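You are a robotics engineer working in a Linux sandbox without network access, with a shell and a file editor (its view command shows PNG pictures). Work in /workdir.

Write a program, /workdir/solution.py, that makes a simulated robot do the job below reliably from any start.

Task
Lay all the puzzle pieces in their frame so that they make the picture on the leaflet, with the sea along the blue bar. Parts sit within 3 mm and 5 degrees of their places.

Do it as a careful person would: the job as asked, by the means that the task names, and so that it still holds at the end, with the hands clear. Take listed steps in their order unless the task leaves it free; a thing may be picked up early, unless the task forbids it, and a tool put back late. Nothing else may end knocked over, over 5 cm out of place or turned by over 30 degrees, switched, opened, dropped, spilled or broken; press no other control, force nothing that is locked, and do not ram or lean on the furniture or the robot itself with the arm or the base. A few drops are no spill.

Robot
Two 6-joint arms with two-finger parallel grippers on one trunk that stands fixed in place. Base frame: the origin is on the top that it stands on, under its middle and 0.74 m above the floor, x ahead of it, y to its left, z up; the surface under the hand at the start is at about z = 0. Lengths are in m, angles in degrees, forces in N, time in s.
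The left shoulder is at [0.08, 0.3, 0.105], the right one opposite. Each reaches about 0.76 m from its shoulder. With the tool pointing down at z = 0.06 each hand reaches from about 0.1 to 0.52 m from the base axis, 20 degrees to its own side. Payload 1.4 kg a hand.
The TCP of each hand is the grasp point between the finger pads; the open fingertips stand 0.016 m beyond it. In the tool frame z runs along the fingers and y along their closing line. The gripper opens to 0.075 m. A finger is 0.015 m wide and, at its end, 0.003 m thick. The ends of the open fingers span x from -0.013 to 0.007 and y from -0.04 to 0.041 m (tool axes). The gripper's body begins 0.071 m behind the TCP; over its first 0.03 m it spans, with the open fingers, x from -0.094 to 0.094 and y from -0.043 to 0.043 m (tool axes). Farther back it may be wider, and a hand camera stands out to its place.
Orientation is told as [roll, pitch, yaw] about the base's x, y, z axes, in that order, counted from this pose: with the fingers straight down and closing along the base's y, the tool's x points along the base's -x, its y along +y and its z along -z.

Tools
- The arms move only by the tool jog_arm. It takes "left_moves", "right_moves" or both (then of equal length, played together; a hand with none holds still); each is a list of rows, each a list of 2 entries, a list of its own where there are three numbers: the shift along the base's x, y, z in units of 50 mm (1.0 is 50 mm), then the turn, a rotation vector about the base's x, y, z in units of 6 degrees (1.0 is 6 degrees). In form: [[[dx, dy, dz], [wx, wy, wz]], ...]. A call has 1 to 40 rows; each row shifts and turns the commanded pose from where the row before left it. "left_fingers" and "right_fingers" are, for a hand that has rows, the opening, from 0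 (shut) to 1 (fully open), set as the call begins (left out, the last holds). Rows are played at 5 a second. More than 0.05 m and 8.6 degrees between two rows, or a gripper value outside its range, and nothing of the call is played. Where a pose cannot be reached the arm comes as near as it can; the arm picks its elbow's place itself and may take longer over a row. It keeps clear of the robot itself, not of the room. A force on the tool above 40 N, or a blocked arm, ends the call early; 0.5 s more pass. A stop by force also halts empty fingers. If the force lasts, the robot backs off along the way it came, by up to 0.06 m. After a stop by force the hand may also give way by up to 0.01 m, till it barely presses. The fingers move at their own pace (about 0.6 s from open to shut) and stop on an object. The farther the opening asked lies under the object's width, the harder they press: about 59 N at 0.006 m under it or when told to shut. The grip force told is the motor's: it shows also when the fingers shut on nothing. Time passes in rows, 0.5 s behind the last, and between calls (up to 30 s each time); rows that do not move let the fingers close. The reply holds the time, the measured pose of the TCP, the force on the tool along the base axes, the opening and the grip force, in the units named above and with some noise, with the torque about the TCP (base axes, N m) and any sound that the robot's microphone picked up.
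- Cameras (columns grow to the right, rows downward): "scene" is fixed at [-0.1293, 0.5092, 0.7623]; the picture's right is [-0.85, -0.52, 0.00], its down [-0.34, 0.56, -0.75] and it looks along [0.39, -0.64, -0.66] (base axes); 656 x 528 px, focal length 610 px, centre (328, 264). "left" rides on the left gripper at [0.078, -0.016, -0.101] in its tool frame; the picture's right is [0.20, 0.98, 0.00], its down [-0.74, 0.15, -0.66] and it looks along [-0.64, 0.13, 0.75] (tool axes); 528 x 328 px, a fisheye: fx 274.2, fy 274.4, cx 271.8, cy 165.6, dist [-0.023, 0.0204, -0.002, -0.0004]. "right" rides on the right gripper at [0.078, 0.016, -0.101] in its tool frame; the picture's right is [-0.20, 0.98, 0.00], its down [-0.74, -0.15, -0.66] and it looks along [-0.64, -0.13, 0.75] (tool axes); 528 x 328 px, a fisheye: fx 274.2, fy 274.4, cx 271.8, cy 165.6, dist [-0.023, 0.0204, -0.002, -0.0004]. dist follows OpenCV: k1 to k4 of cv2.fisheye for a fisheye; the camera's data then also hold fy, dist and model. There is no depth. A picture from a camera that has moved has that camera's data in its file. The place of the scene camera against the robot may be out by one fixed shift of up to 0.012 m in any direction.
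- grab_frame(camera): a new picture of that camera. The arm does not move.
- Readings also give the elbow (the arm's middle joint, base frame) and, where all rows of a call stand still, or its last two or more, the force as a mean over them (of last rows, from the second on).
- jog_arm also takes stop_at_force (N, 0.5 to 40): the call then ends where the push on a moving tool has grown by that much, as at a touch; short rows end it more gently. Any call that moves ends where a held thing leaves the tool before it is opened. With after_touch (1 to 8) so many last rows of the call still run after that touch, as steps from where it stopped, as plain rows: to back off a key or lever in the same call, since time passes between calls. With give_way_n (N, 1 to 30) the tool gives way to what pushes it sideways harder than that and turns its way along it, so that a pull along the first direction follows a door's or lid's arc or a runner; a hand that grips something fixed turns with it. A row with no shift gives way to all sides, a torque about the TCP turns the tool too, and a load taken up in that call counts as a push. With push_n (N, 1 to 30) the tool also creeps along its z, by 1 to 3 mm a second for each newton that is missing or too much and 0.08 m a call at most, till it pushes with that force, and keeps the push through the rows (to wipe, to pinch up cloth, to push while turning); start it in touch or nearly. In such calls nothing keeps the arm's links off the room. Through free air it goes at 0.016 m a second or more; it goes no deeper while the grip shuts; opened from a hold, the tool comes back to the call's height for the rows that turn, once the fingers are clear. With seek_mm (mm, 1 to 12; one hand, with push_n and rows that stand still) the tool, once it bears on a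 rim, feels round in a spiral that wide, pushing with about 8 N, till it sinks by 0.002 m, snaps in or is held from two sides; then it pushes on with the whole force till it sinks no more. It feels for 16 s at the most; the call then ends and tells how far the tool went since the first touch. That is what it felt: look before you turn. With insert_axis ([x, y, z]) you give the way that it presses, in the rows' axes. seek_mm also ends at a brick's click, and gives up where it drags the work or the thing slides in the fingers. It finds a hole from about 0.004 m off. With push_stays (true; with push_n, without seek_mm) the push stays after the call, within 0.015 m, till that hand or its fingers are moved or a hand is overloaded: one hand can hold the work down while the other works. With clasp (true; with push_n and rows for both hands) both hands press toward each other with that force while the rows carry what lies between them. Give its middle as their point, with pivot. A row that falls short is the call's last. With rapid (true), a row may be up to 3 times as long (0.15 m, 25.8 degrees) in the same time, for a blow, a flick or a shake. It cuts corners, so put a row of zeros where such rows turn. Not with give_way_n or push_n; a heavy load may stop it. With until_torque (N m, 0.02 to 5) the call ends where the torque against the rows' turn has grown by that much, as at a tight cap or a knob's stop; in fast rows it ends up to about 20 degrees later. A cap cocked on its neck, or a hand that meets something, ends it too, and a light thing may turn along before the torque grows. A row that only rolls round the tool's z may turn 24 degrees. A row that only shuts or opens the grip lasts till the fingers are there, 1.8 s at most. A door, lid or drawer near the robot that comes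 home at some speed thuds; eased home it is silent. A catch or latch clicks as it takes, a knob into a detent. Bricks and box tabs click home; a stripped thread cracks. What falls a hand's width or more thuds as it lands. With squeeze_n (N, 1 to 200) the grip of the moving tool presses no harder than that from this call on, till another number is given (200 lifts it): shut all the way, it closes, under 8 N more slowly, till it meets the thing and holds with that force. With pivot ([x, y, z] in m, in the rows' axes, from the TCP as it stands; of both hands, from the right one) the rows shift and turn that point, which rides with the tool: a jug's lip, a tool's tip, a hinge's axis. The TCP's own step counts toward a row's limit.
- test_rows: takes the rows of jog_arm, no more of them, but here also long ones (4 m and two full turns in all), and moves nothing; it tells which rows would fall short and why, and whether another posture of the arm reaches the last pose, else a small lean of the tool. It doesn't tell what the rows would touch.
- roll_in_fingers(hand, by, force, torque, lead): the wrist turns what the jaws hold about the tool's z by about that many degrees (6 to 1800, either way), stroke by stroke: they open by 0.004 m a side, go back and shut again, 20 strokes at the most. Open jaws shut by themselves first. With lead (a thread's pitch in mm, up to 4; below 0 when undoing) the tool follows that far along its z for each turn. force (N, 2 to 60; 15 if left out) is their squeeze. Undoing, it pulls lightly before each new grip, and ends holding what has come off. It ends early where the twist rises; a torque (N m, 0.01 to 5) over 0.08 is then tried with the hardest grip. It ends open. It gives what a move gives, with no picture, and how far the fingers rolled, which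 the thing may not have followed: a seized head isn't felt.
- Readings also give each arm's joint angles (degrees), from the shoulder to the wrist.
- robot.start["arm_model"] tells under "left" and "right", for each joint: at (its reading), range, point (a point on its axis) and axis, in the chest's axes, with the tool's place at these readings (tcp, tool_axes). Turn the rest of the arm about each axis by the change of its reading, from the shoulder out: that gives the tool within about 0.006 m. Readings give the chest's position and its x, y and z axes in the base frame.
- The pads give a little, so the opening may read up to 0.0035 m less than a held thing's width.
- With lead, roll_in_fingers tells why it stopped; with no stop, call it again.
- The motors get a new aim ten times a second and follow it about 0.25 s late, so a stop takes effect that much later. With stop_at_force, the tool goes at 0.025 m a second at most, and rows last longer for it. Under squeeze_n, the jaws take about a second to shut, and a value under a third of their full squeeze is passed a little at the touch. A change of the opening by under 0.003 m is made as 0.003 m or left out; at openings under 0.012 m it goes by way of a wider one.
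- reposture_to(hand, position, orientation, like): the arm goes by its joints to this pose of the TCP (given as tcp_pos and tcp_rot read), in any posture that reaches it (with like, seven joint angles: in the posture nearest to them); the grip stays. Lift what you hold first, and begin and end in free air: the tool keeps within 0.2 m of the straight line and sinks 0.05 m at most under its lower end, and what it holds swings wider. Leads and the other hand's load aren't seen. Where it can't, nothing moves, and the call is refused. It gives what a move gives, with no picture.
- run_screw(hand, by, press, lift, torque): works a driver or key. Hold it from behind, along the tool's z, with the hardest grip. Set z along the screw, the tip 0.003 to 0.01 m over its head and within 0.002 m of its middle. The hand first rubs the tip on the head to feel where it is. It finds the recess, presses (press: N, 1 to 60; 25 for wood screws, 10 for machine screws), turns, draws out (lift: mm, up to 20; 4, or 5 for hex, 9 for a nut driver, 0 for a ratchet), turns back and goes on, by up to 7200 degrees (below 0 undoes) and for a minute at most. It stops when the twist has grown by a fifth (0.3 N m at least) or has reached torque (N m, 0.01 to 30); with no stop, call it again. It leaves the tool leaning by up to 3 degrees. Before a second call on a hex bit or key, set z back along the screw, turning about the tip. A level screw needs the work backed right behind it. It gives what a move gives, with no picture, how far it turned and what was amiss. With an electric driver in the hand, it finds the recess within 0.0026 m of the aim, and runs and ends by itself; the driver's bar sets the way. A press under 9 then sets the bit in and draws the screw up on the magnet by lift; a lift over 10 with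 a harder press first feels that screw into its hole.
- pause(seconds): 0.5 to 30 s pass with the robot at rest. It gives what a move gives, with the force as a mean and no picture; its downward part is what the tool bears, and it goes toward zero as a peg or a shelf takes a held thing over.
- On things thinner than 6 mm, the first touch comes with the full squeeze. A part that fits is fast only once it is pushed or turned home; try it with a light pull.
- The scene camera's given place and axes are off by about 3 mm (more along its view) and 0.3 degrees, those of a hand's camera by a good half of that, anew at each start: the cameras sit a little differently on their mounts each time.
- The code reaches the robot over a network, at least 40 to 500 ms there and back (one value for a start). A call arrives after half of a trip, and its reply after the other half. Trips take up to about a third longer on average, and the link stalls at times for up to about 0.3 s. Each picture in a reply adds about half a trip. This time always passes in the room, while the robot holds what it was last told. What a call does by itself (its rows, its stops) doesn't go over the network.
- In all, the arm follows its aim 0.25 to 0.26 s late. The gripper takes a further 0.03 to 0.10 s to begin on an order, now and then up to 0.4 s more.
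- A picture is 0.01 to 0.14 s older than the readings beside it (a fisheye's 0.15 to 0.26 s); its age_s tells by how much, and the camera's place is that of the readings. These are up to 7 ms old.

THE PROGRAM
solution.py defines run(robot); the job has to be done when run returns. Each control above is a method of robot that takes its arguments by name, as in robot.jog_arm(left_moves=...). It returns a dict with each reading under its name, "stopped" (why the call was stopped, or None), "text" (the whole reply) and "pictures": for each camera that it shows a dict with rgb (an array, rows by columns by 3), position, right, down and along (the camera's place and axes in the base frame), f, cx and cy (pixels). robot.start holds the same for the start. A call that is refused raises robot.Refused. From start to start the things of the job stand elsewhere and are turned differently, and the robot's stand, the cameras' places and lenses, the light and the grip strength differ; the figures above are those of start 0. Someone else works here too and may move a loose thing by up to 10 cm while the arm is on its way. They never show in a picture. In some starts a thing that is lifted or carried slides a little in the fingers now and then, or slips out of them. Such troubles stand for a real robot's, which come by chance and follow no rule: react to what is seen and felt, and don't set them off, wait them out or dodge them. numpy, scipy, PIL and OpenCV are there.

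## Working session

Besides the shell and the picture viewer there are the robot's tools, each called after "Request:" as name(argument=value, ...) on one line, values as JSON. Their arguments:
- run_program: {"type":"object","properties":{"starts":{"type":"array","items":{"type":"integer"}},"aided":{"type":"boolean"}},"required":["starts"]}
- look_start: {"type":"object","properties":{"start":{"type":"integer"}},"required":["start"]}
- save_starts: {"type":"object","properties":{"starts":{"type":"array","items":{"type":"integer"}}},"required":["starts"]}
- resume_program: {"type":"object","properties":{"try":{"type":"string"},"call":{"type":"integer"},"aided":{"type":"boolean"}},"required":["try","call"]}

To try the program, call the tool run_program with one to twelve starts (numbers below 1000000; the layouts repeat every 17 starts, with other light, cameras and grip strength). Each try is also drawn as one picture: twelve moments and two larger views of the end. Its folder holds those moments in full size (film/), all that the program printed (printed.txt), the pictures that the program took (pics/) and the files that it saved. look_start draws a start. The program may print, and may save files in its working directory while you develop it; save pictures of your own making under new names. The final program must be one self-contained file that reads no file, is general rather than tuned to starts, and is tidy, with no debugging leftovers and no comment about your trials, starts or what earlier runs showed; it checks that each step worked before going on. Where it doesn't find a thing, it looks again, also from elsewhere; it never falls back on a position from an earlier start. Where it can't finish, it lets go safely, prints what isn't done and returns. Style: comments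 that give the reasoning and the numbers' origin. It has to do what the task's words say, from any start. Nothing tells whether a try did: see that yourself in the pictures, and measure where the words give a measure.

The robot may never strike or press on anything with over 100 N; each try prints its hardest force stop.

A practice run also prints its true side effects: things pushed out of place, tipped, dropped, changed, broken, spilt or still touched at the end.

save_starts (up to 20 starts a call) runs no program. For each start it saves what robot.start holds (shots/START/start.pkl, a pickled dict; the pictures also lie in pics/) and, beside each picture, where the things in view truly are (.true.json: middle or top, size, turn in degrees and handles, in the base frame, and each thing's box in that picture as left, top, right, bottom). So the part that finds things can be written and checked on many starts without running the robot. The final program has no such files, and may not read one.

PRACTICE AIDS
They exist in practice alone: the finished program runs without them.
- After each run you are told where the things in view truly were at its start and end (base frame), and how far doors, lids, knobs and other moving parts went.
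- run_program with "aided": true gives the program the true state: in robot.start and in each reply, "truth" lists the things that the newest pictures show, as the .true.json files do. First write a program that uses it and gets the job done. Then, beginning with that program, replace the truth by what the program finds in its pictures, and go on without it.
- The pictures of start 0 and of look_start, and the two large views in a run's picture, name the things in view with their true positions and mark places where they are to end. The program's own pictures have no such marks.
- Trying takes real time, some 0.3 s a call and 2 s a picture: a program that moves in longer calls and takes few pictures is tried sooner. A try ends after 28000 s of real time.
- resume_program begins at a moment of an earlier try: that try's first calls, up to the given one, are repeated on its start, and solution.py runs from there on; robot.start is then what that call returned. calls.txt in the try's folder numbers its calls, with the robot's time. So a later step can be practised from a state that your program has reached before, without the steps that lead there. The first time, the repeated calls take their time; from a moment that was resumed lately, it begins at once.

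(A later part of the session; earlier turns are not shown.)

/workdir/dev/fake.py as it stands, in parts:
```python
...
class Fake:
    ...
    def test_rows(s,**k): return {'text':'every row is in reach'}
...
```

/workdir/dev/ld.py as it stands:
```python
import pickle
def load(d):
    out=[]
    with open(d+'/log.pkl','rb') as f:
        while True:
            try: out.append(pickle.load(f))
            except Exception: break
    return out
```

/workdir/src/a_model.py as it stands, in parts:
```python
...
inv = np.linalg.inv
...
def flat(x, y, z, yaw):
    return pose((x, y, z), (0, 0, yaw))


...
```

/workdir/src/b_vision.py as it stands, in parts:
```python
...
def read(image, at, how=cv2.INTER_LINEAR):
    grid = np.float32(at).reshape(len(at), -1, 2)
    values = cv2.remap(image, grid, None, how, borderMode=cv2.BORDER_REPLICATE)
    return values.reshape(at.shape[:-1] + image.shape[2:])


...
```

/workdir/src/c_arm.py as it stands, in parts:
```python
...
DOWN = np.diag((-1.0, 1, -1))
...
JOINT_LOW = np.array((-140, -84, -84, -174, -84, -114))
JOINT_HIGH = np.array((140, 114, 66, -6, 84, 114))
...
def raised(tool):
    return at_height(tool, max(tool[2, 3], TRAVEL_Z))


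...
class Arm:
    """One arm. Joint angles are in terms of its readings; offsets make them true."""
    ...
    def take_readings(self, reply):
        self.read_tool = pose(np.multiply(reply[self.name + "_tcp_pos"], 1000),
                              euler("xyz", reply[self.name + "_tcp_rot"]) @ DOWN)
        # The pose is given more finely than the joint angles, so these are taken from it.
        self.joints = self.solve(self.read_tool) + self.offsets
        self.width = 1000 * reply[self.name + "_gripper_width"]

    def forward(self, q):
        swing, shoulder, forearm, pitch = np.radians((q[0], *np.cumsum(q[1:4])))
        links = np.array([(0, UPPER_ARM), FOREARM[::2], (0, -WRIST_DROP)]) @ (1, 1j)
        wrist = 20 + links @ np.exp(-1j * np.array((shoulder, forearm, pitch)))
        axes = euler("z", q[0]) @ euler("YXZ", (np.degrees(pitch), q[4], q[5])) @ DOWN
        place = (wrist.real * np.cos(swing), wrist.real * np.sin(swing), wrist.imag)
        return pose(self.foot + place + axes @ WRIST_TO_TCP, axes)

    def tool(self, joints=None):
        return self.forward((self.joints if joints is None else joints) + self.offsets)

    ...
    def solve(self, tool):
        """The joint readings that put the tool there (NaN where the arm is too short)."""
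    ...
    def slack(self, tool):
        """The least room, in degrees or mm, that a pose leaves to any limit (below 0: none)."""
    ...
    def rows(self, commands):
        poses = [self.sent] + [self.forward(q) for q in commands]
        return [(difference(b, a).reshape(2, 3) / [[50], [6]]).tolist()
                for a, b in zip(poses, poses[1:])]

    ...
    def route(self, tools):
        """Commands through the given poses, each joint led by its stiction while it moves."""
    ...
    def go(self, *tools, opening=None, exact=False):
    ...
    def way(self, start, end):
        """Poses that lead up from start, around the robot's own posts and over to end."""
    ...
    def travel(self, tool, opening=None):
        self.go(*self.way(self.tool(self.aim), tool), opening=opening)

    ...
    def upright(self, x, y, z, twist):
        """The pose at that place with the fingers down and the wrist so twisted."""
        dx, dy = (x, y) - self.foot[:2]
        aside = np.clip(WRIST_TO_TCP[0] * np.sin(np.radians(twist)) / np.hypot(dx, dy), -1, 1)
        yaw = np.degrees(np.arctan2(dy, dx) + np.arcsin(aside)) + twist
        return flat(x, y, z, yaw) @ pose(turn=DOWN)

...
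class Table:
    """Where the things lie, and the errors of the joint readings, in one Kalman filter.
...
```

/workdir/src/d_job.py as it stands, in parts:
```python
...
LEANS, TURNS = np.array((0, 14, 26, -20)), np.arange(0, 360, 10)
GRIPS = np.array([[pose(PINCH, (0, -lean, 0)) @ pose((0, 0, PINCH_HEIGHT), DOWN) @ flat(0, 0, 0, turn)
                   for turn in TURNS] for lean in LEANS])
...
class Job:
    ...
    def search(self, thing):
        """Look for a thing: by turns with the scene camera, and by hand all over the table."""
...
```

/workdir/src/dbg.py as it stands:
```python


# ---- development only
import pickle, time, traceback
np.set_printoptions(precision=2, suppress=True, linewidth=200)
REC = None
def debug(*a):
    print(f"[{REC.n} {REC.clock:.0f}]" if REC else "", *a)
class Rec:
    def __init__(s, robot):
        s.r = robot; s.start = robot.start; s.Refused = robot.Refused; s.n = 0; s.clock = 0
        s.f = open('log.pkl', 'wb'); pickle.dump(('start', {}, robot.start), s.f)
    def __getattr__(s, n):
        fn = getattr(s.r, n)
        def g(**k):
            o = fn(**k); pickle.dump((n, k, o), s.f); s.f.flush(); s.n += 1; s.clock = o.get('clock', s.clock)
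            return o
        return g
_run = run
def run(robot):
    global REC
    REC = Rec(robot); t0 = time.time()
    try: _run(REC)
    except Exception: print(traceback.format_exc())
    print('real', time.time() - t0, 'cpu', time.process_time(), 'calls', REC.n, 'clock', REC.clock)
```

```bash
cd /workdir && ls shots/14 shots/14/pics runs/008_start14 | head -30; cat dev/show.py; awk '/piece 11 laid/{c=1} c' runs/008_start14/printed.txt | grep -v "  test" | head -60 | cut -c1-220
```

```text
runs/008_start14:
calls.txt
film
film.png
log.pkl
pics
printed.txt
rows.pkl
solution.py
sync.pkl

shots/14:
pics
start.pkl

shots/14/pics:
000_left.json
000_left.png
000_left.true.json
000_right.json
000_right.png
000_right.true.json
000_scene.json
000_scene.png
000_scene.true.json
import sys;sys.path.insert(0,'dev')
from ld import load
import cv2,numpy as np
a=[];L=None
for x in sys.argv[1:]:
    if not x.isdigit(): L=load('runs/'+x);continue
    p=list(L[int(x)][2]['pictures'].values())[0]['rgb'][:,:,::-1].copy()
    p=cv2.resize(p,(528,328));cv2.putText(p,x,(5,320),0,.6,(0,255,255),2);a.append(p)
n=3 if len(a)>4 or len(a)==3 else 2 if len(a)>1 else 1
while len(a)%n:a.append(a[0]*0)
im=np.vstack([np.hstack(a[i:i+n]) for i in range(0,len(a),n)])
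if n<3: im=cv2.resize(im,None,fx=[0,2,1.4][n],fy=[0,2,1.4][n],interpolation=cv2.INTER_CUBIC)
cv2.imwrite('dev/a.png',im)
piece 11 laid, 0.6 mm from its place
[573 1131]   go l [200. 520. 120.] err [-6.76  7.56  1.08  0.93  0.37  0.42] dq [ 1.44  0.08 -0.43 -0.25  0.8  -1.03] 
[579 1139]   go r [  44.9  -156.79   74.  ] err [-5.3   0.78 -1.62  0.86  0.87 -0.47] dq [ 0.78 -0.73  0.83 -0.9   0.93 -1.25] 
[580 1139]   look 10:0.97 off [ 0.61  0.28  0.05 -0.17 -2.02 -0.88]
[581 1147]   go r [ 200. -520.  120.] err [-6.8   0.72 -1.24 -0.98  0.57 -0.45] dq [-0.53 -1.39  1.76 -0.89 -1.01  0.08] 
[609 1158] STOP None ["right hand out of reach, approached as far as the arm can: row 27 (row 27: the arm would meet the robot's body; short by 0.011 m and 4.0 degrees)"]
piece 10: the right arm stopped short
[611 1161]   go r [  61.09 -159.29   74.  ] err [-0.27 -2.89  0.76  0.21 -0.06 -0.  ] dq [-0.08 -0.98  0.38  0.37 -0.02  0.08] 
[612 1167]   go r [ 200. -520.  120.] err [-2.66 -7.98 -3.86 -1.57  2.34 -0.65] dq [ 0.21  1.14 -0.39 -0.79 -2.82 -0.86] 
[654 1180] STOP None ["right hand out of reach, approached as far as the arm can: row 26 (row 26: the arm would meet the robot's body; short by 0.011 m and 4.0 degrees)"]
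piece 10: the right arm stopped short
[656 1183]   go r [  81.59 -164.88   74.  ] err [-2.54 -6.64  0.68 -1.19  0.51 -0.09] dq [-0.08 -0.39  0.63  1.06  0.04 -0.  ] 
[657 1189]   go r [ 200. -520.  120.] err [-11.61  -7.19   1.12   1.21   1.51  -1.14] dq [-2.36  1.69 -1.84  1.96 -0.68  1.22] 
[681 1201]   go r [  41.05 -158.89   74.  ] err [ -7.69 -11.23   0.66  -1.13  -0.79  -0.66] dq [ 3.89 -0.46  0.37  1.43 -0.29 -4.55] 
[682 1201]   look 10:0.97 off [ 0.61  0.3   0.01 -0.16 -2.01 -0.89]
[683 1210]   go r [ 200. -520.  120.] err [-13.03  -8.86  -0.5    0.91   1.78  -1.43] dq [-2.58  1.75 -1.57  1.5  -1.07  1.13] 
[722 1224]   go r [  45.37 -156.28   74.  ] err [-8.5  -9.38 -2.97 -2.26  1.52 -0.8 ] dq [ 0.77  0.07  1.77  0.5   1.38 -1.3 ] 
[723 1224]   look 10:0.96 off [ 0.61  0.31 -0.01 -0.15 -2.01 -0.88]
[724 1232]   go r [ 200. -520.  120.] err [-10.29  -7.72   0.81   1.27   1.42  -0.84] dq [-2.21  1.94 -2.06  1.93 -0.57  1.37] 
[766 1246]   go r [  44.05 -156.52   74.  ] err [ -7.39 -10.54  -1.64  -2.66   1.22  -0.69] dq [ 0.75  0.18  1.47  1.01  1.19 -1.2 ] 
[767 1246]   look 10:0.96 off [ 0.61  0.32 -0.03 -0.14 -2.01 -0.88]
[768 1254]   go r [ 200. -520.  120.] err [-10.48  -8.45   0.33   1.18   1.36  -0.84] dq [-2.31  1.97 -2.    1.75 -0.57  1.47] 
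[810 1268]   go r [  43.73 -156.86   74.  ] err [ -8.65 -10.94  -2.92  -2.59   1.09  -1.14] dq [ 1.   -0.03  1.9   0.62  1.25 -1.91] 
[811 1268]   look 10:0.96 off [ 0.6   0.32 -0.04 -0.14 -2.01 -0.87]
[812 1276]   go r [ 200. -520.  120.] err [-11.08  -8.18  -0.45   1.38   1.6   -1.23] dq [-2.39  2.12 -1.94  1.82 -0.67  1.14] 
[835 1276] PICK 10 right [  41.58 -160.1     7.57] q [108.37 -18.44  52.47 -34.17   2.01  38.98] lean 0
[836 1288] STOP None ["right hand out of reach, approached as far as the arm can: row 33 (row 33: the arm would meet the robot's body; short by 0.016 m and 7.0 degrees)"]
piece 10: the right arm stopped short
[838 1291]   go r [ 103.96 -167.53   74.  ] err [-0.72 -6.79 -1.38 -0.77  0.16 -0.1 ] dq [-0.15 -0.79  0.95  0.63  0.05  0.05] 
[839 1298]   go r [ 200. -520.  120.] err [-3.29 -9.98 -3.97  0.2   1.32 -1.03] dq [-1.1   2.3  -1.58  0.15 -1.02  0.06] 
[886 1319]   go l [250.62 594.08 120.  ] err [-5.92  5.84  3.81  0.82  0.24  0.37] dq [ 1.02 -0.21 -0.47  0.2   0.7  -0.66] 
[887 1319]   look  off [ 0.53  0.53 -0.84  0.76 -0.46  0.94]
[889 1323]   go l [ 40.02 648.38 120.  ] err [-11.15   5.2   -0.51   0.42   0.57   0.61] dq [ 1.58  0.78 -0.81 -0.36  0.59 -0.97] 
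[890 1323]   look  off [ 0.53  0.53 -0.84  0.76 -0.46  0.94]
[892 1330]   go l [ 20.22 485.14 120.  ] err [-8.19  0.2   0.74 -0.86  0.38  0.29] dq [ 2.22  0.91 -0.7   0.64  0.39 -1.93] 
[893 1330]   look  off [ 0.53  0.53 -0.84  0.76 -0.46  0.94]
[895 1335]   go l [188.82 483.63 120.  ] err [-7.09  4.23  4.92  0.41 -0.27  0.62] dq [ 2.02 -0.8  -0.47  0.79  0.1  -1.4 ] 
[896 1335]   look  off [ 0.53  0.53 -0.84  0.76 -0.46  0.94]
[898 1339]   go l [450.94 398.99 120.  ] err [-0.03  0.9   3.09 -0.37 -0.89 -0.23] dq [ 0.36 -0.82  0.45 -0.46 -0.5  -0.59] 
[899 1339]   unsure 1 0.7 0.84 [258.2  175.64   8.9 ]
[899 1339]   look 12:1.00 off [ 0.53  0.52 -0.84  0.76 -0.46  0.94]
[901 1343]   go l [272.16 339.96 120.  ] err [-4.34  2.37  4.14 -0.53 -0.85  0.13] dq [ 1.06 -1.75  0.27  0.62 -0.53 -0.92] 
[902 1343]   look 12:1.00 off [ 0.53  0.53 -0.84  0.76 -0.46  0.94]
[904 1347]   go l [392.26 186.65 120.  ] err [-2.16 -3.44 -0.32 -1.02 -0.38 -0.49] dq [-0.3  -0.99  1.34 -1.1  -0.8  -0.19] 
[905 1347]   look  off [ 0.53  0.53 -0.84  0.76 -0.46  0.94]
[907 1352]   go l [307.13 137.13 120.  ] err [-0.79 -5.38 -0.05 -1.34  0.15 -0.09] dq [-0.26 -0.08 -0.08 -0.62 -1.1   0.17] 
[908 1352]   look  off [ 0.53  0.53 -0.84  0.76 -0.46  0.94]
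[910 1357]   go l [195.61  22.54 120.  ] err [-3.94 -7.86  2.4  -1.18  0.75  0.22] dq [-0.55  0.58 -1.4  -0.08 -1.07  0.78] 
[911 1357]   look  off [ 0.53  0.53 -0.84  0.76 -0.46  0.94]
[913 1362]   go l [167.11 168.38 120.  ] err [-4.94 -2.93  5.74 -1.32  0.55 -0.06] dq [-0.97 -0.7  -1.07  0.77 -1.03  0.92] 
[914 1362]   look  off [ 0.53  0.53 -0.84  0.76 -0.46  0.94]
[915 1371]   go l [200. 520. 120.] err [-3.97  7.04  1.38  0.82  0.21  0.35] dq [ 1.05  0.3  -0.75 -0.14  0.61 -0.7 ] 
[917 1376]   go r [ 354.08 -534.    120.  ] err [-3.31 -5.78 -2.22  0.73  0.2  -0.11] dq [-1.18  1.03 -0.86  0.49  0.36  1.07] 
[918 1376]   look  off [ 0.61  0.32 -0.03 -0.14 -2.01 -0.87]
[920 1381]   go r [ 158.99 -660.98  120.  ] err [-7.27 -7.8  -6.12 -0.28 -0.51 -1.03] dq [-1.49  1.02  0.12 -1.48  0.46  0.47] 
[921 1381]   look  off [ 0.61  0.32 -0.03 -0.14 -2.01 -0.87]
[923 1387]   go r [ 139.45 -471.89  120.  ] err [-3.58 -5.17 -1.08 -0.19 -0.73 -0.65] dq [-2.    0.58 -0.   -0.89  0.68  1.34] 
[924 1387]   look  off [ 0.61  0.32 -0.03 -0.14 -2.01 -0.87]
[926 1393]   go r [ 264.93 -391.21  120.  ] err [-3.7  -6.26 -1.02  0.85 -0.73  0.42] dq [-2.72  0.19  0.28 -0.52  1.11  3.13] 
[927 1393]   look  off [ 0.61  0.32 -0.03 -0.14 -2.01 -0.87]
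```

View /workdir/runs/008_start14/film.png

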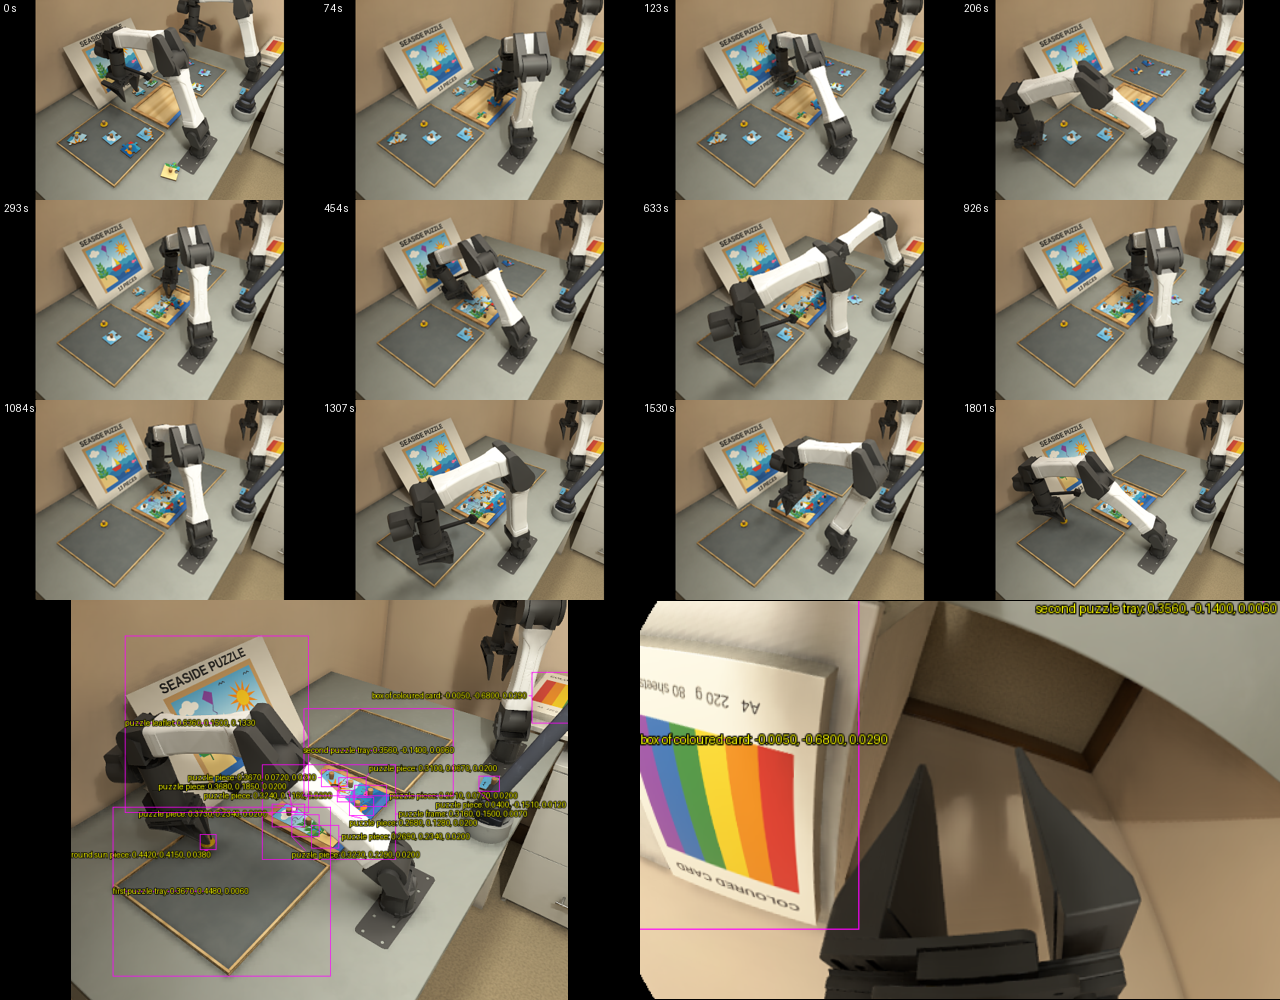

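```bash
cd /workdir && grep "  test" runs/008_start14/printed.txt | sed 's/array//g; s/ \+/ /g; s/would fall short//; s/the arm would meet the robot.s//' | awk 'NR<=50 && (NR%2==1)' | cut -c1-210; grep -c "  test" runs/008_start*/printed.txt; cat src/x2.py | head -50
```

```text
[446 985] test [([-86.8 , 43.36, -23.4 , -20.39, 0.46, 91.79]), ([-26.75, 30.63, -3.4 , -27.66, 0.46, 25.57])] left hand : row 13, 14, 15, 16, 17, 18, 19 (row 13:  body; short by 0.017 m and 0.0 degrees; anothe
[448 985] test [([-86.94, 41.26, -19.79, -21.89, 0.46, 101.93]), ([-25.78, 29.73, -1.99, -28.15, 0.46, 34.6 ])] left hand : row 15, 16, 17, 18, 19 (row 15:  body; short by 0.032 m and 2.0 degrees; another postu
[450 985] test [([-94.61, 42.4 , -22.85, -23.37, 20.18, 79.01]), ([-30.46, 13.39, 20.88, -54.4 , 3.96, 8.67])] left hand : row 13, 14, 15, 16, 17, 18, 19 (row 13:  body; short by 0.022 m and 0.0 degrees; anothe
[452 985] test [([-82.15, 35.37, -6.15, -34.08, -12.83, 107.66]), ([-20.98, 39.52, -13.75, -15.5 , -8.63, 38.95])] left hand : row 15, 16, 19 (row 15:  body; short by 0.02 m and 1.0 degrees; another posture of 
[454 985] test [([-87.4 , 50.33, -35.73, -15.02, 0.46, 62.39]), ([-29.99, 31.84, -5.28, -26.98, 0.46, -1.18])] left hand : row 13, 14, 15, 16, 17, 18, 19, 20 (row 13:  body; short by 0.017 m and 1.0 degrees; an
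[456 985] test [([-81.7 , 39.51, -13.08, -28.77, -13.41, 96.93]), ([-22.61, 42.14, -18.14, -12.53, -6.99, 30.65])] left hand : row 15, 16, 17, 19 (row 15:  body; short by 0.028 m and 1.0 degrees; another postur
[458 985] test [([-87.26, 39.34, -16.54, -23.22, 0.46, 112.25]), ([-24.9 , 28.61, -0.28, -28.75, 0.46, 43.72])] left hand : row 15, 16, 19 (row 15:  body; short by 0.03 m and 2.0 degrees; another posture of the
[460 985] test [([-94.14, 37.2 , -13.69, -37.06, 15.68, 47.37]), ([-28.99, 13.77, 20.3 , -53.24, -6.64, -21.02])] left hand : row 13, 14, 15, 18, 19 (row 13:  body; short by 0.01 m and 0.0 degrees; another post
[462 985] test [([-94.5 , 49.15, -34.6 , -7.7 , 19.15, 110.69]), ([-31.78, 15.19, 18.15, -48.99, 13.59, 38.84])] left hand : row 12, 13, 14, 15, 16, 17, 18, 19, 20, 21, 22 (row 12:  body; short by 0.012 m and 2
[465 992] test [([131.25, -1.2 , 48.65, -28.46, -15.91, 42.43]), ([ 65.13, 50.89, -29.45, -28.6 , -23.09, 106.98])] right hand : row 17, 18, 19, 20, 21, 22 (row 17:  body; short by 0.033 m and 19.0 degrees; ano
[508 1068] test [([-86.85, 45.54, -27.23, -18.76, 0.48, 81.85]), ([-27.81, 31.27, -4.42, -27.3 , 0.48, 16.64])] left hand : row 13, 14, 15, 16, 17, 18, 19 (row 13:  body; short by 0.023 m and 0.0 degrees; anoth
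[510 1068] test [([-87.06, 47.88, -31.36, -16.96, 0.48, 72.05]), ([-28.9 , 31.68, -5.05, -27.07, 0.48, 7.73])] left hand : row 12, 13, 14, 15, 16, 17, 18, 19 (row 12:  body; short by 0.005 m and 0.0 degrees; an
[512 1068] test [([-94.53, 40.38, -19.35, -28.41, 19.28, 68.38]), ([-29.98, 13.24, 21.08, -54.77, 0.4 , -1.18])] left hand : row 13, 14, 15, 16, 17, 18, 19 (row 13:  body; short by 0.017 m and 0.0 degrees; anot
[514 1068] test [([-87.41, 50.27, -35.66, -15.05, 0.48, 62.41]), ([-30.01, 31.81, -5.26, -26.99, 0.48, -1.16])] left hand : row 12, 13, 14, 15, 16, 17, 18, 19 (row 12:  body; short by 0.02 m and 1.0 degrees; an
[516 1068] test [([-94.37, 38.64, -16.28, -33.02, 17.77, 57.82]), ([-29.48, 13.37, 20.89, -54.38, -3.17, -11.06])] left hand : row 12, 13, 14, 17, 18 (row 12:  body; short by 0.017 m and 0.0 degrees; another po
[518 1068] test [([-94.62, 46.75, -30.46, -12.91, 20.12, 100.28]), ([-31.4 , 14.32, 19.43, -51.5 , 10.68, 28.67])] left hand : row 15, 16, 17, 18, 19, 20, 21, 22, 23 (row 15:  body; short by 0.007 m and 1.0 deg
[520 1068] test [([-94.16, 37.15, -13.63, -37.1 , 15.69, 47.39]), ([-29. , 13.74, 20.32, -53.25, -6.63, -20.99])] left hand : row 12, 13, 14, 18 (row 12:  body; short by 0.016 m and 1.0 degrees; another posture
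[522 1068] test [([-87.27, 39.29, -16.49, -23.25, 0.48, 112.27]), ([-24.92, 28.58, -0.26, -28.77, 0.48, 43.74])] left hand : row 18, 19, 21, 22 (row 18:  body; short by 0.034 m and 2.0 degrees; another posture 
[524 1068] test [([-81.63, 44.06, -20.92, -22.98, -13.51, 86.55]), ([-24.37, 44.29, -21.84, -10.08, -5.21, 22.56])] left hand : row 13, 14, 15, 16, 17, 18, 19 (row 13:  body; short by 0.003 m and 0.0 degrees; a
[527 1077] test [([124.2 , -12.46, 51.87, -30.78, -8.91, 51.68]), ([ 61.62, 54.34, -40.76, -18.17, -11.28, 109.45])] right hand : row 18, 19, 20, 21, 22, 23 (row 18:  body; short by 0.032 m and 17.0 degrees; an
[554 1123] test [([-86.81, 43.29, -23.32, -20.42, 0.46, 91.81]), ([-26.78, 30.6 , -3.39, -27.66, 0.46, 25.6 ])] left hand : row 12, 13, 14, 15, 16, 17, 18 (row 12:  body; short by 0.02 m and 1.0 degrees; anothe
[556 1123] test [([-86.95, 41.19, -19.72, -21.92, 0.46, 101.94]), ([-25.8 , 29.7 , -1.98, -28.16, 0.46, 34.62])] left hand : row 14, 15, 17, 18 (row 14:  body; short by 0.049 m and 3.0 degrees; another posture 
[558 1123] test [([-94.63, 42.32, -22.75, -23.42, 20.18, 79.03]), ([-30.48, 13.36, 20.9 , -54.41, 3.95, 8.69])] left hand : row 12, 13, 14, 15, 16, 17, 18 (row 12:  body; short by 0.026 m and 1.0 degrees; anoth
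[560 1123] test [([-82.16, 35.32, -6.1 , -34.09, -12.83, 107.67]), ([-21.01, 39.5 , -13.75, -15.5 , -8.63, 38.98])] left hand : row 14, 15, 18 (row 14:  body; short by 0.033 m and 1.0 degrees; another posture o
[562 1123] test [([-87.41, 50.25, -35.63, -15.06, 0.46, 62.41]), ([-30.02, 31.81, -5.27, -26.98, 0.46, -1.16])] left hand : row 12, 13, 14, 15, 16, 17, 18, 19, 20 (row 12:  body; short by 0.016 m and 1.0 degree
runs/008_start14/printed.txt:852
runs/008_start4/printed.txt:0
runs/008_start7/printed.txt:0
def run(robot):
    import re
    table = Table()
    arms = {n: Arm(robot, n, table.offsets[n]) for n in ("left", "right")}
    p = robot.start["pictures"]["scene"]; v = View(p, camera_of(p))
    frame = Finder.frame(v)[1]
    arm = arms["left" if frame[1, 3] > 0 else "right"]
    for a in arms.values():
        if a is not arm: a.park()
    s = arm.side
    arm.travel(arm.upright(360, 300 * s, 80, 0), opening=14)
    data = []
    def probe(ts):
        qs = [arm.solve(t) for t in ts]; qs = [q for q in qs if not np.isnan(q[0])]
        if not qs: return None
        lead = list(np.linspace(arm.aim, qs[0], 7)[1:-1])
        t = robot.test_rows(**{arm.name + "_moves": arm.rows(lead + qs)})["text"]
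        m = re.search(r"\(row (\d+): ([^;]*)", t)
        data.append((arm.name, qs, int(m[1]) - 6 if m else len(qs), m[2] if m else ""))
    if s < 0:
        for g in range(-112, 113, 16):
            for az, z, lean in ((0, 26, 0), (0, 74, 0), (-45, 26, 0), (-90, 26, 0), (40, 26, 0), (0, 26, 15), (0, 26, 30)):
                probe([arm.upright(60 + r * np.cos(np.radians(az)), 300 * s + r * np.sin(np.radians(az)), z, g) @ pose(turn=(0, lean, 0)) for r in range(240, 79, -5)])
            for y in (-50, 0, 50, 100, 150, 200):
                for lean in (0, 30):
                    probe([arm.upright(x, y * s, 26, g) @ pose(turn=(0, lean, 0)) for x in range(264, -1, -8)])
        pickle.dump(data, open("probe.pkl", "wb"))
    rng = np.random.default_rng(0)
    for x, y, g in ((215, 250, 100), (330, 150, -30), (370, 20, 60)):
        t0 = arm.upright(x, y * s, 62, g); arm.travel(at_height(t0, 80)); arm.go(t0)
        down = arm.solve(t0) - arm.solve(at_height(t0, 72)); sg = np.where(down < -1e-6, -1, 1); print("pose", x, y, g, down)
        for mode in "AB":
            c = sg * STICTION * .8; out = []
            for i in range(9):
                t = pose(np.r_[rng.uniform(-1, 1, 2), -6 * (mode == "B") * (i % 3 == 2)]) @ t0; q = arm.solve(t)
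                if mode == "A":
                    back = q - sg * (STICTION + .7)
                    arm.play([back] * 3 + [q + c] * 2)
                else:
                    back = q - sg * STICTION - np.where(abs(down) > .5, 1.5 * down, .75 * sg)
                    arm.play([back] * 3 + [q + c - down * f for f in (1.2, .8, .4, 0, 0)])
                c += q - arm.joints; e = difference(arm.tool(), t); out.append(e[[0, 1, 2, 5]])
            print(mode, c); print(np.array(out).T)
```

```bash
cd /workdir && cp solution.py dev/sol_v1.py && cat > src/x3.py <<'EOF'
def run(robot):
    table = Table()
    arms = {n: Arm(robot, n, table.offsets[n]) for n in ("left", "right")}
    arm = arms["right"]
    def sync(q, like):
        t = arm.forward(q)
        r0 = robot.pause(seconds=0.5)
        kw = dict(like=r0["right_joint angles"]) if like else {}
        try:
            r = robot.reposture_to(hand="right", position=(t[:3, 3] / 1000).tolist(),
                               orientation=Rotation.from_matrix(t[:3, :3] @ DOWN).as_euler("xyz", degrees=True).tolist(), **kw)
        except robot.Refused as e:
            print("refused", e); return
        arm.take_readings(r); arm.sent, arm.command, arm.aim = t, q, q
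        print("sync", r["clock"] - r0["clock"], r["stopped"], [l for l in r["text"].split("\n") if not l.startswith(("left", "right_", "chest", "clock"))], "dq", arm.joints - q)
    arm.travel(arm.upright(300, -200, 74, 40), opening=38)
    for i in range(2): arm.bias[:] = 0; arm.go(arm.tool(arm.aim), exact=True)
    sync(arm.aim, True)
    for i in range(2): arm.bias[:] = 0; arm.go(arm.tool(arm.aim), exact=True)
    sync(arm.aim, False)
    try: arm.go(arm.upright(120, -280, 74, 40))
    except Trouble as e: print(e)
    sync(arm.joints, True)
    arm.go(arm.upright(300, -200, 74, 40))
    for i in range(2): arm.bias[:] = 0; arm.go(arm.tool(arm.aim), exact=True)
    sync(arm.solve(arm.upright(300, -200, 74, 110)), True)
    sync(arm.solve(arm.upright(300, -200, 74, -110)), False)
    arm.go(arm.upright(200, -450, 74, 0), arm.upright(200, -450, 25, 0))
    sync(arm.joints, True)
    arm.go(arm.upright(200, -450, 74, 0), arm.upright(540, -300, 74, 0))
    sync(arm.aim, True)
    for i in range(2): arm.bias[:] = 0; arm.go(arm.tool(arm.aim), exact=True)
    arm.go(arm.upright(250, -160, 74, 0))
    # feasibility of grips at awkward places
    for x, y in ((40, -158), (49, -98), (98, -430), (63, -462), (169, -327), (153, -217)):
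        print("place", x, y)
        for row, lean in zip(GRIPS, LEANS):
            s = []
            for grip in row:
                t = flat(x, y, 6, 0) @ inv(grip); q = arm.solve(t)
                if np.isnan(q[0]) or (q > JOINT_HIGH + 3).any() or (q < JOINT_LOW - 3).any(): continue
                qs = arm.route(arm.way(arm.tool(arm.aim), raised(t))[:-1])[-1:] + [arm.solve(raised(t)), q]
                txt = robot.test_rows(right_moves=arm.rows(qs))["text"]
                import re
                m = re.search(r"fall short: row ([\d, ]+).*?short by ([\d.]+)", txt)
                s.append((round(q[5]), round(arm.slack(t)), m[1].replace(", ", "").strip() + "/" + str(round(1000 * float(m[2]))) if m else "ok"))
            print(lean, " ".join(f"{a}:{b}:{c}" for a, b, c in sorted(s)))
EOF
cat src/a_model.py src/b_vision.py src/c_arm.py src/d_job.py src/x3.py src/dbg.py > solution.py
```

```text
(no output)
```

Request:
run_program(starts=[14])

```text
start 14: the program ran to its end; ended at 50 s after 22 calls; force stops 0; side effects: none; picture: runs/009_start14/film.png
truly, at the start (base frame, m): puzzle frame middle [0.316, 0.15, 0.007], turned -90.0 degrees; puzzle piece middle [0.098, 0.43, 0.012], turned -162.0 degrees; puzzle piece middle [0.42, -0.11, 0.018], turned -24.0 degrees; puzzle piece middle [0.274, 0.442, 0.018], turned 175.0 degrees; puzzle piece middle [0.418, -0.222, 0.018], turned 158.0 degrees; puzzle piece middle [0.48, 0.062, 0.012], turned 3.0 degrees; puzzle piece middle [0.264, -0.054, 0.018], turned 3.0 degrees; puzzle piece middle [0.467, 0.535, 0.018], turned 104.0 degrees; puzzle piece middle [0.476, 0.152, 0.012], turned -103.0 degrees; puzzle piece middle [0.367, 0.448, 0.018], turned -6.0 degrees; puzzle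 piece middle [0.282, -0.18, 0.018], turned -80.0 degrees; puzzle piece middle [0.04, -0.151, 0.012], turned -84.0 degrees; puzzle piece middle [0.263, 0.351, 0.018], turned 0.0 degrees; round sun piece middle [0.445, 0.415, 0.018], turned -94.0 degrees; first puzzle tray middle [0.367, 0.448, 0.006], turned -90.0 degrees; second puzzle tray middle [0.356, -0.14, 0.006], turned -90.0 degrees
truly, at the end (base frame, m): puzzle frame middle [0.316, 0.15, 0.007], turned -90.0 degrees; puzzle piece middle [0.098, 0.43, 0.012], turned -162.0 degrees; puzzle piece middle [0.42, -0.11, 0.018], turned -24.0 degrees; puzzle piece middle [0.274, 0.442, 0.018], turned 175.0 degrees; puzzle piece middle [0.418, -0.222, 0.018], turned 158.0 degrees; puzzle piece middle [0.48, 0.062, 0.012], turned 3.0 degrees; puzzle piece middle [0.264, -0.054, 0.018], turned 3.0 degrees; puzzle piece middle [0.467, 0.535, 0.018], turned 104.0 degrees; puzzle piece middle [0.476, 0.152, 0.012], turned -103.0 degrees; puzzle piece middle [0.367, 0.448, 0.018], turned -6.0 degrees; puzzle piece middle [0.282, -0.18, 0.018], turned -80.0 degrees; puzzle piece middle [0.04, -0.151, 0.012], turned -84.0 degrees; puzzle piece middle [0.263, 0.351, 0.018], turned 0.0 degrees; round sun piece middle [0.445, 0.415, 0.018], turned -94.0 degrees; first puzzle tray middle [0.367, 0.448, 0.006], turned -90.0 degrees; puzzle leaflet middle [0.636, 0.15, 0.133], turned -90.0 degrees
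[1 3]   go r [ 300. -200.   74.] err [-0.9  -1.2   0.    0.07  0.19  0.34] dq [-0.17 -0.21  0.23  0.11  0.15  0.51] 
[2 7]   go r [ 300. -200.   74.] err [-1.   -2.1   0.3  -0.06  0.13 -0.06] dq [-0.28 -0.28  0.26  0.16  0.01  0.22] X
[3 11]   go r [ 300. -200.   74.] err [-0.7  -1.   -0.7  -0.21  0.29 -0.07] dq [-0.09  0.14  0.07  0.16 -0.04  0.03] X
sync 0.8000000000000007 None [] dq [-0.06  0.13  0.07  0.15 -0.04 -0.  ]
[6 18]   go r [ 300. -200.   74.] err [-3.   -1.5  -1.7  -0.32  0.55 -0.07] dq [ 0.03 -0.04  0.53  0.15 -0.01 -0.09] X
[7 22]   go r [ 300. -200.   74.] err [-0.7  -0.1  -1.5  -0.17  0.39 -0.07] dq [ 0.02  0.33  0.04  0.05  0.04 -0.09] X
sync 0.8000000000000007 None [] dq [ 0.09  0.33  0.04  0.05  0.04 -0.06]
[10 26] STOP None ["right hand out of reach, approached as far as the arm can: row 6 (row 6: the arm would meet the robot's body; short by 0.021 m and 3.0 degrees)"]
the right arm stopped short
sync 0.7999999999999972 None [] dq [ 0.03 -0.1   0.04 -0.15  0.05 -0.03]
[13 29]   go r [ 300. -200.   74.] err [ 1.9   1.2  -2.1  -0.09  0.04 -0.66] dq [-0.01  0.72 -0.29 -0.35 -0.06 -0.65] 
[14 34]   go r [ 300. -200.   74.] err [-2.1   0.   -2.3  -0.19  0.61 -0.07] dq [ 0.12  0.3   0.28  0.05  0.13 -0.18] X
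[15 38]   go r [ 300. -200.   74.] err [-0.4  -0.7  -2.3  -0.08  0.35 -0.07] dq [-0.15  0.29  0.26 -0.2   0.1   0.08] X
sync 1.2000000000000028 None [] dq [-0.45  1.02 -0.89 -0.19  0.12 -4.23]
sync 2.0999999999999943 None [] dq [ 0.33  1.14 -0.64 -0.28 -0.04  3.5 ]
[20 48]   go r [ 200. -450.   25.] err [-6.2  -0.3  -1.   -0.25  1.14  0.38] dq [-0.36 -0.18  0.56  0.21 -1.01  0.73] 
sync 0.8000000000000043 None [] dq [ 0.12 -0.03 -0.01 -0.06 -0.2  -0.12]
Traceback (most recent call last):
  File "solution.py", line 1458, in run
    try: _run(REC)
         ~~~~^^^^^
  File "solution.py", line 1418, in run
    arm.go(arm.upright(200, -450, 74, 0), arm.upright(540, -300, 74, 0))
    ~~~~~~^^^^^^^^^^^^^^^^^^^^^^^^^^^^^^^^^^^^^^^^^^^^^^^^^^^^^^^^^^^^^^
  File "solution.py", line 678, in go
    commands = self.route(tools) or [self.command]
               ~~~~~~~~~~^^^^^^^
  File "solution.py", line 660, in route
    raise Trouble(f"the {self.name} arm does not reach")
<run_path>.Trouble: the right arm does not reach

real 29.864596843719482 cpu 1.033899523 calls 22 clock 49.7
```

```bash
cd /workdir && python3 - <<'EOF'
s=open('src/x3.py').read()
a=s.index("    for i in range(2): arm.bias"); b=s.index("    arm.go(arm.upright(250, -160")
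open('src/x3.py','w').write(s[:a]+s[b:])
EOF
cat src/a_model.py src/b_vision.py src/c_arm.py src/d_job.py src/x3.py src/dbg.py > solution.py
```

```text
(no output)
```

Request:
run_program(starts=[14])

```text
start 14: the program ran to its end; ended at 69 s after 627 calls; force stops 0; side effects: none; picture: runs/010_start14/film.png
truly, at the start (base frame, m): puzzle frame middle [0.316, 0.15, 0.007], turned -90.0 degrees; puzzle piece middle [0.098, 0.43, 0.012], turned -162.0 degrees; puzzle piece middle [0.42, -0.11, 0.018], turned -24.0 degrees; puzzle piece middle [0.274, 0.442, 0.018], turned 175.0 degrees; puzzle piece middle [0.418, -0.222, 0.018], turned 158.0 degrees; puzzle piece middle [0.48, 0.062, 0.012], turned 3.0 degrees; puzzle piece middle [0.264, -0.054, 0.018], turned 3.0 degrees; puzzle piece middle [0.467, 0.535, 0.018], turned 104.0 degrees; puzzle piece middle [0.476, 0.152, 0.012], turned -103.0 degrees; puzzle piece middle [0.367, 0.448, 0.018], turned -6.0 degrees; puzzle piece middle [0.282, -0.18, 0.018], turned -80.0 degrees; puzzle piece middle [0.04, -0.151, 0.012], turned -84.0 degrees; puzzle piece middle [0.263, 0.351, 0.018], turned 0.0 degrees; round sun piece middle [0.445, 0.415, 0.018], turned -94.0 degrees; first puzzle tray middle [0.367, 0.448, 0.006], turned -90.0 degrees; second puzzle tray middle [0.356, -0.14, 0.006], turned -90.0 degrees
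truly, at the end (base frame, m): puzzle frame middle [0.316, 0.15, 0.007], turned -90.0 degrees; puzzle piece middle [0.098, 0.43, 0.012], turned -162.0 degrees; puzzle piece middle [0.42, -0.11, 0.018], turned -24.0 degrees; puzzle piece middle [0.274, 0.442, 0.018], turned 175.0 degrees; puzzle piece middle [0.418, -0.222, 0.018], turned 158.0 degrees; puzzle piece middle [0.48, 0.062, 0.012], turned 3.0 degrees; puzzle piece middle [0.264, -0.054, 0.018], turned 3.0 degrees; puzzle piece middle [0.467, 0.535, 0.018], turned 104.0 degrees; puzzle piece middle [0.476, 0.152, 0.012], turned -103.0 degrees; puzzle piece middle [0.367, 0.448, 0.018], turned -6.0 degrees; puzzle piece middle [0.282, -0.18, 0.018], turned -80.0 degrees; puzzle piece middle [0.04, -0.151, 0.012], turned -84.0 degrees; puzzle piece middle [0.263, 0.351, 0.018], turned 0.0 degrees; round sun piece middle [0.445, 0.415, 0.018], turned -94.0 degrees; second puzzle tray middle [0.356, -0.14, 0.006], turned -90.0 degrees; first puzzle tray middle [0.367, 0.448, 0.006], turned -90.0 degrees
 -44:7:ok -33:5:ok -22:-12:ok -12:-26:3/41 -1:-31:23/37 9:-28:23/59 20:-16:23/55 31:1:23/25 41:7:ok 52:8:ok 63:9:ok 74:10:ok 85:11:ok 95:13:ok 106:8:ok 116:-2:ok
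place 169 -327
0 -114:-40:23/32 -103:-29:23/18 -92:-19:23/6 -82:-11:3/39 -73:-3:3/29 -65:4:3/32 -56:7:3/31 -48:8:ok -41:8:ok -33:-3:ok -26:-16:ok -19:-29:ok -11:-40:3/29 -4:-47:23/10 3:-48:23/22 10:-42:23/23 17:-32:23/16 24:-19:23/10 32:-6:3/35 39:7:ok 47:8:ok 55:7:ok 63:6:ok 71:-2:3/25 80:-9:3/42 90:-17:23/4 100:-27:23/13 112:-37:23/28
14 -86:-42:23/26 -77:-28:23/17 -69:-14:23/7 -62:-1:3/44 -55:5:3/19 -49:8:ok -43:10:ok -37:12:ok -31:10:ok -26:2:ok -20:-5:ok -14:-11:ok -9:-16:ok -3:-19:3/27 2:-19:3/35 8:-17:3/37 13:-13:3/34 19:-7:3/32 24:1:3/23 30:9:ok 36:12:ok 42:10:ok 48:8:ok 54:6:ok 61:2:3/39 68:-11:23/6 75:-25:23/13 84:-39:23/22
26 -58:-25:23/15 -53:-10:23/7 -48:4:3/44 -43:7:ok -39:10:ok -34:13:ok -29:16:ok -25:18:ok -20:15:ok -16:12:ok -11:10:ok -7:9:ok -3:8:ok 2:8:ok 6:8:ok 11:10:ok 15:12:ok 19:15:ok 24:18:ok 28:16:ok 33:14:ok 38:11:ok 42:8:ok 47:5:ok 52:-6:23/3 57:-22:23/11
-20 -115:-12:3/20 -106:-7:3/20 -95:-8:3/36 -85:-11:3/48 -74:-13:3/46 -63:-16:23/3 -51:-19:3/46 -40:-21:3/33 -29:-34:3/25 -18:-53:23/5 -7:-72:23/32 4:-76:23/49 15:-57:23/45 27:-38:23/38 38:-21:23/18 49:-19:3/50 60:-17:23/4 71:-14:23/5 82:-11:3/48 93:-8:3/36 103:-6:3/30 113:-11:3/29
place 153 -217
0 -112:-25:23/12 -101:-14:23/4 -90:-4:3/28 -81:4:ok -71:7:ok -63:8:ok -54:9:ok -46:10:ok -39:10:ok -31:1:ok -23:-12:ok -16:-23:ok -9:-32:3/27 -1:-36:23/6 6:-34:23/15 13:-27:23/8 21:-16:3/49 28:-4:3/33 36:9:ok 44:10:ok 52:9:ok 60:8:ok 68:7:ok 77:6:3/11 87:-1:3/10 97:-10:3/44 108:-21:23/18
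14 -99:-42:23/29 -88:-27:23/18 -78:-13:23/6 -70:1:3/26 -63:5:ok -56:8:ok -49:10:ok -42:12:ok -36:14:ok -30:16:ok -24:11:ok -18:4:ok -12:-2:ok -7:-5:ok -1:-7:3/8 5:-6:3/18 10:-3:3/20 16:2:3/18 22:8:3/11 28:16:ok 34:15:ok 40:13:ok 47:11:ok 53:9:3/10 60:6:3/22 68:4:3/26 75:-8:3/47 84:-22:23/17 95:-37:23/35
26 -61:-10:23/5 -55:3:ok -50:7:ok -45:10:ok -39:13:ok -34:16:ok -29:19:ok -24:20:ok -19:19:ok -15:18:ok -10:17:ok -5:17:ok -1:17:ok 4:17:ok 8:17:ok 13:18:ok 18:18:ok 23:19:ok 27:20:ok 32:17:ok 37:14:ok 43:11:3/10 48:8:3/33 54:4:3/34 59:-5:3/49 65:-21:23/15
-20 -110:2:ok -100:6:ok -90:3:ok -79:0:ok -68:-2:3/20 -57:-5:ok -46:-8:ok -35:-18:ok -24:-37:3/39 -13:-56:23/26 -2:-68:23/45 9:-61:23/50 20:-44:23/44 31:-25:23/22 42:-8:3/48 53:-6:ok 64:-3:ok 75:-1:ok 86:2:ok 97:5:ok 107:4:ok 117:-3:ok
real 85.48435163497925 cpu 8.640074493 calls 627 clock 5.0
```

```bash
cd /workdir && head -21 runs/010_start14/printed.txt | tail -20
```

```text
[2 5]   go r [ 250. -160.   74.] err [-2.1  -1.    0.4   0.06  0.42 -0.09] dq [-0.1  -0.23  0.2   0.33  0.3   0.02] 
place 40 -158
0 -111:-4:3/32 -100:6:3/30 -90:7:3/33 -80:9:3/23 -71:10:3/15 -62:11:3/14 -53:12:3/10 -45:13:3/5 -37:14:ok -29:12:ok -21:0:ok -14:-9:ok -6:-16:3/10 2:-17:3/40 9:-14:3/43 17:-6:3/37 24:4:3/25 32:14:ok 40:13:ok 48:13:ok 57:11:3/5 65:10:3/14 74:9:3/11 84:8:3/6 94:7:3/17 104:2:3/30 115:-8:23/186
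14 -115:-36:23/73 -102:-22:23/46 -91:-7:23/13 -81:3:3/37 -72:6:3/34 -64:9:3/20 -57:11:3/7 -49:14:ok -43:16:ok -36:19:ok -30:20:ok -23:14:ok -17:0:ok -11:-13:ok -5:-22:ok 1:-27:3/47 7:-27:23/11 13:-21:23/21 19:-11:23/30 26:2:23/34 32:16:23/17 39:18:ok 45:15:ok 52:13:3/5 60:10:3/6 67:8:3/7 76:5:3/21 85:2:3/36 95:-13:23/78 107:-28:23/110
26 -74:-7:23/6 -66:2:3/41 -59:6:3/39 -53:10:3/23 -46:14:3/11 -41:18:ok -35:21:ok -29:20:ok -24:19:ok -19:10:ok -14:-11:3/17 -9:-30:3/21 -4:-47:3/21 1:-58:23/7 6:-57:23/19 11:-45:23/31 16:-27:23/41 21:-8:23/52 26:13:23/59 32:14:23/62 37:10:ok 43:6:ok 49:2:ok 55:-2:3/12
-20 -116:-2:3/15 -106:8:3/7 -95:10:3/11 -85:9:3/14 -74:8:3/15 -63:6:3/20 -52:5:3/20 -41:4:3/13 -30:-15:3/6 -19:-32:3/34 -9:-46:23/102 2:-50:23/101 13:-41:23/93 24:-25:23/64 34:-7:23/9 45:5:ok 56:6:3/9 67:7:3/17 78:8:3/20 89:9:3/21 99:10:3/9 110:4:3/8
place 49 -98
0 -111:-8:ok -100:5:ok -90:17:ok -80:19:ok -71:20:ok -62:19:ok -53:12:ok -44:4:ok -36:-3:ok -27:-11:ok -19:-19:3/11 -11:-26:3/34 -3:-32:23/4 6:-37:23/14 14:-41:23/16 22:-42:3/46 30:-38:3/46 39:-34:23/8 47:-28:23/16 56:-21:23/12 65:-14:23/15 74:-6:23/10 84:2:3/22 94:10:ok 104:10:ok 115:-1:2/140
14 -110:-1:ok -98:5:ok -88:12:ok -78:16:ok -69:20:ok -60:23:ok -52:26:ok -45:26:ok -37:19:ok -30:5:ok -23:-9:ok -16:-24:3/16 -9:-39:3/50 -2:-54:23/13 5:-68:23/24 12:-78:23/34 18:-80:23/40 25:-72:23/34 33:-58:23/30 40:-43:23/33 47:-28:23/41 55:-13:23/47 64:1:23/50 72:15:23/47 82:15:ok 92:12:ok 103:8:ok 114:0:2/159
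26 -112:-3:3/29 -99:2:ok -87:7:ok -77:12:ok -68:17:ok -60:22:ok -52:26:ok -45:23:ok -38:20:ok -31:18:ok -25:15:ok -19:4:3/14 -13:-14:3/23 -7:-32:23/10 -2:-51:23/22 4:-70:23/36 10:-89:23/47 15:-93:23/57 21:-76:23/64 27:-57:23/68 34:-38:23/57 40:-20:23/58 47:-2:23/65 55:16:23/68 63:15:23/73 71:13:ok 81:10:ok 91:5:ok 104:0:ok
-20 -109:-4:ok -98:-1:ok -88:2:ok -77:5:ok -66:8:ok -56:11:ok -45:12:ok -34:7:ok -24:3:ok -13:-1:ok -3:-4:ok 7:-6:3/21 17:-8:ok 28:-8:ok 38:-7:ok 49:-5:ok 60:-2:ok 70:2:ok 81:6:ok 92:10:ok 102:12:ok 113:1:ok
place 98 -430
0 -108:-9:123/129 -97:1:3/33 -87:7:3/31 -77:8:3/29 -68:9:3/15 -59:10:3/9 -51:11:3/14 -43:12:3/12 -35:13:3/6 -27:3:ok -20:-9:ok -12:-18:ok -5:-24:3/30 3:-25:3/45 10:-20:3/47 18:-12:3/45 25:-1:3/34 33:12:ok 41:12:ok 49:11:ok 57:10:ok 66:9:3/11 75:8:3/15 84:7:3/15 94:4:3/17 105:-7:3/33 116:-17:23/13
14 -97:-26:23/46 -87:-11:23/11 -77:3:3/40 -69:6:3/37 -61:8:3/35 -54:11:3/19 -47:13:3/12 -40:15:3/9 -34:17:ok -28:19:ok -22:17:ok -16:11:ok -10:7:ok -4:4:ok 2:4:ok 8:6:3/6 14:10:ok 20:15:ok 26:20:ok 32:18:ok 39:16:ok 45:14:ok 52:11:ok 59:9:3/6 67:6:3/15 75:4:3/18 84:-7:3/49 94:-22:23/21 106:-37:23/43
26 -69:-10:23/12 -62:2:3/44 -56:6:3/42 -50:10:3/39 -44:13:3/23 -38:17:3/11 -33:20:ok -28:20:ok -23:19:ok -18:18:ok -13:17:ok -8:16:ok -3:16:ok 2:16:ok 7:16:ok 11:17:ok 16:18:ok 21:19:ok 26:20:ok 32:21:ok 37:18:ok 42:14:ok 48:11:ok 54:7:3/11 60:3:3/20 67:-6:3/38
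-20 -114:0:123/126 -104:9:123/131 -94:8:3/9 -83:7:3/9 -72:6:3/18 -61:5:3/22 -50:4:3/20 -39:-4:3/14 -28:-23:3/8 -18:-41:3/46 -7:-55:23/31 4:-57:23/61 15:-45:23/70 26:-28:23/64 36:-9:23/42 47:4:ok 58:5:3/13 69:6:3/19 80:7:3/21 91:8:3/23 102:9:3/21 112:2:3/9
place 63 -462
0 -117:-3:123/143 -105:8:123/150 -95:10:123/157 -85:11:ok -75:12:ok -66:13:ok -57:15:ok -49:16:ok -41:17:ok -32:18:ok -24:18:ok -16:11:ok -9:4:ok -1:2:ok 7:3:3/8 15:9:ok 23:18:ok 31:18:ok 39:17:ok 47:16:ok 56:15:ok 64:14:ok 73:12:ok 83:11:ok 93:10:ok 103:9:ok 114:0:3/6
14 -112:-11:123/145 -100:2:123/152 -89:5:ok -79:8:ok -70:11:ok -62:13:ok -54:16:ok -47:19:ok -40:21:ok -33:24:ok -26:24:ok -20:23:ok -13:23:ok -7:22:ok -1:22:ok 6:22:ok 12:23:ok 18:23:ok 25:24:ok 32:24:ok 38:22:ok 45:20:ok 53:17:ok 60:14:ok 68:11:ok 77:8:ok 87:5:ok 97:3:3/20 109:-8:23/13
26 -84:-1:3/31 -75:3:3/5 -66:7:ok -59:11:ok -52:15:ok -45:18:ok -39:22:ok -33:21:ok -27:19:ok -22:17:ok -16:16:ok -11:15:ok -6:15:ok -1:14:ok 5:15:ok 10:15:ok 15:16:ok 21:17:ok 26:19:ok 32:20:ok 38:22:ok 44:20:ok 50:17:ok 57:12:ok 65:8:ok 73:4:ok 82:0:3/30
```

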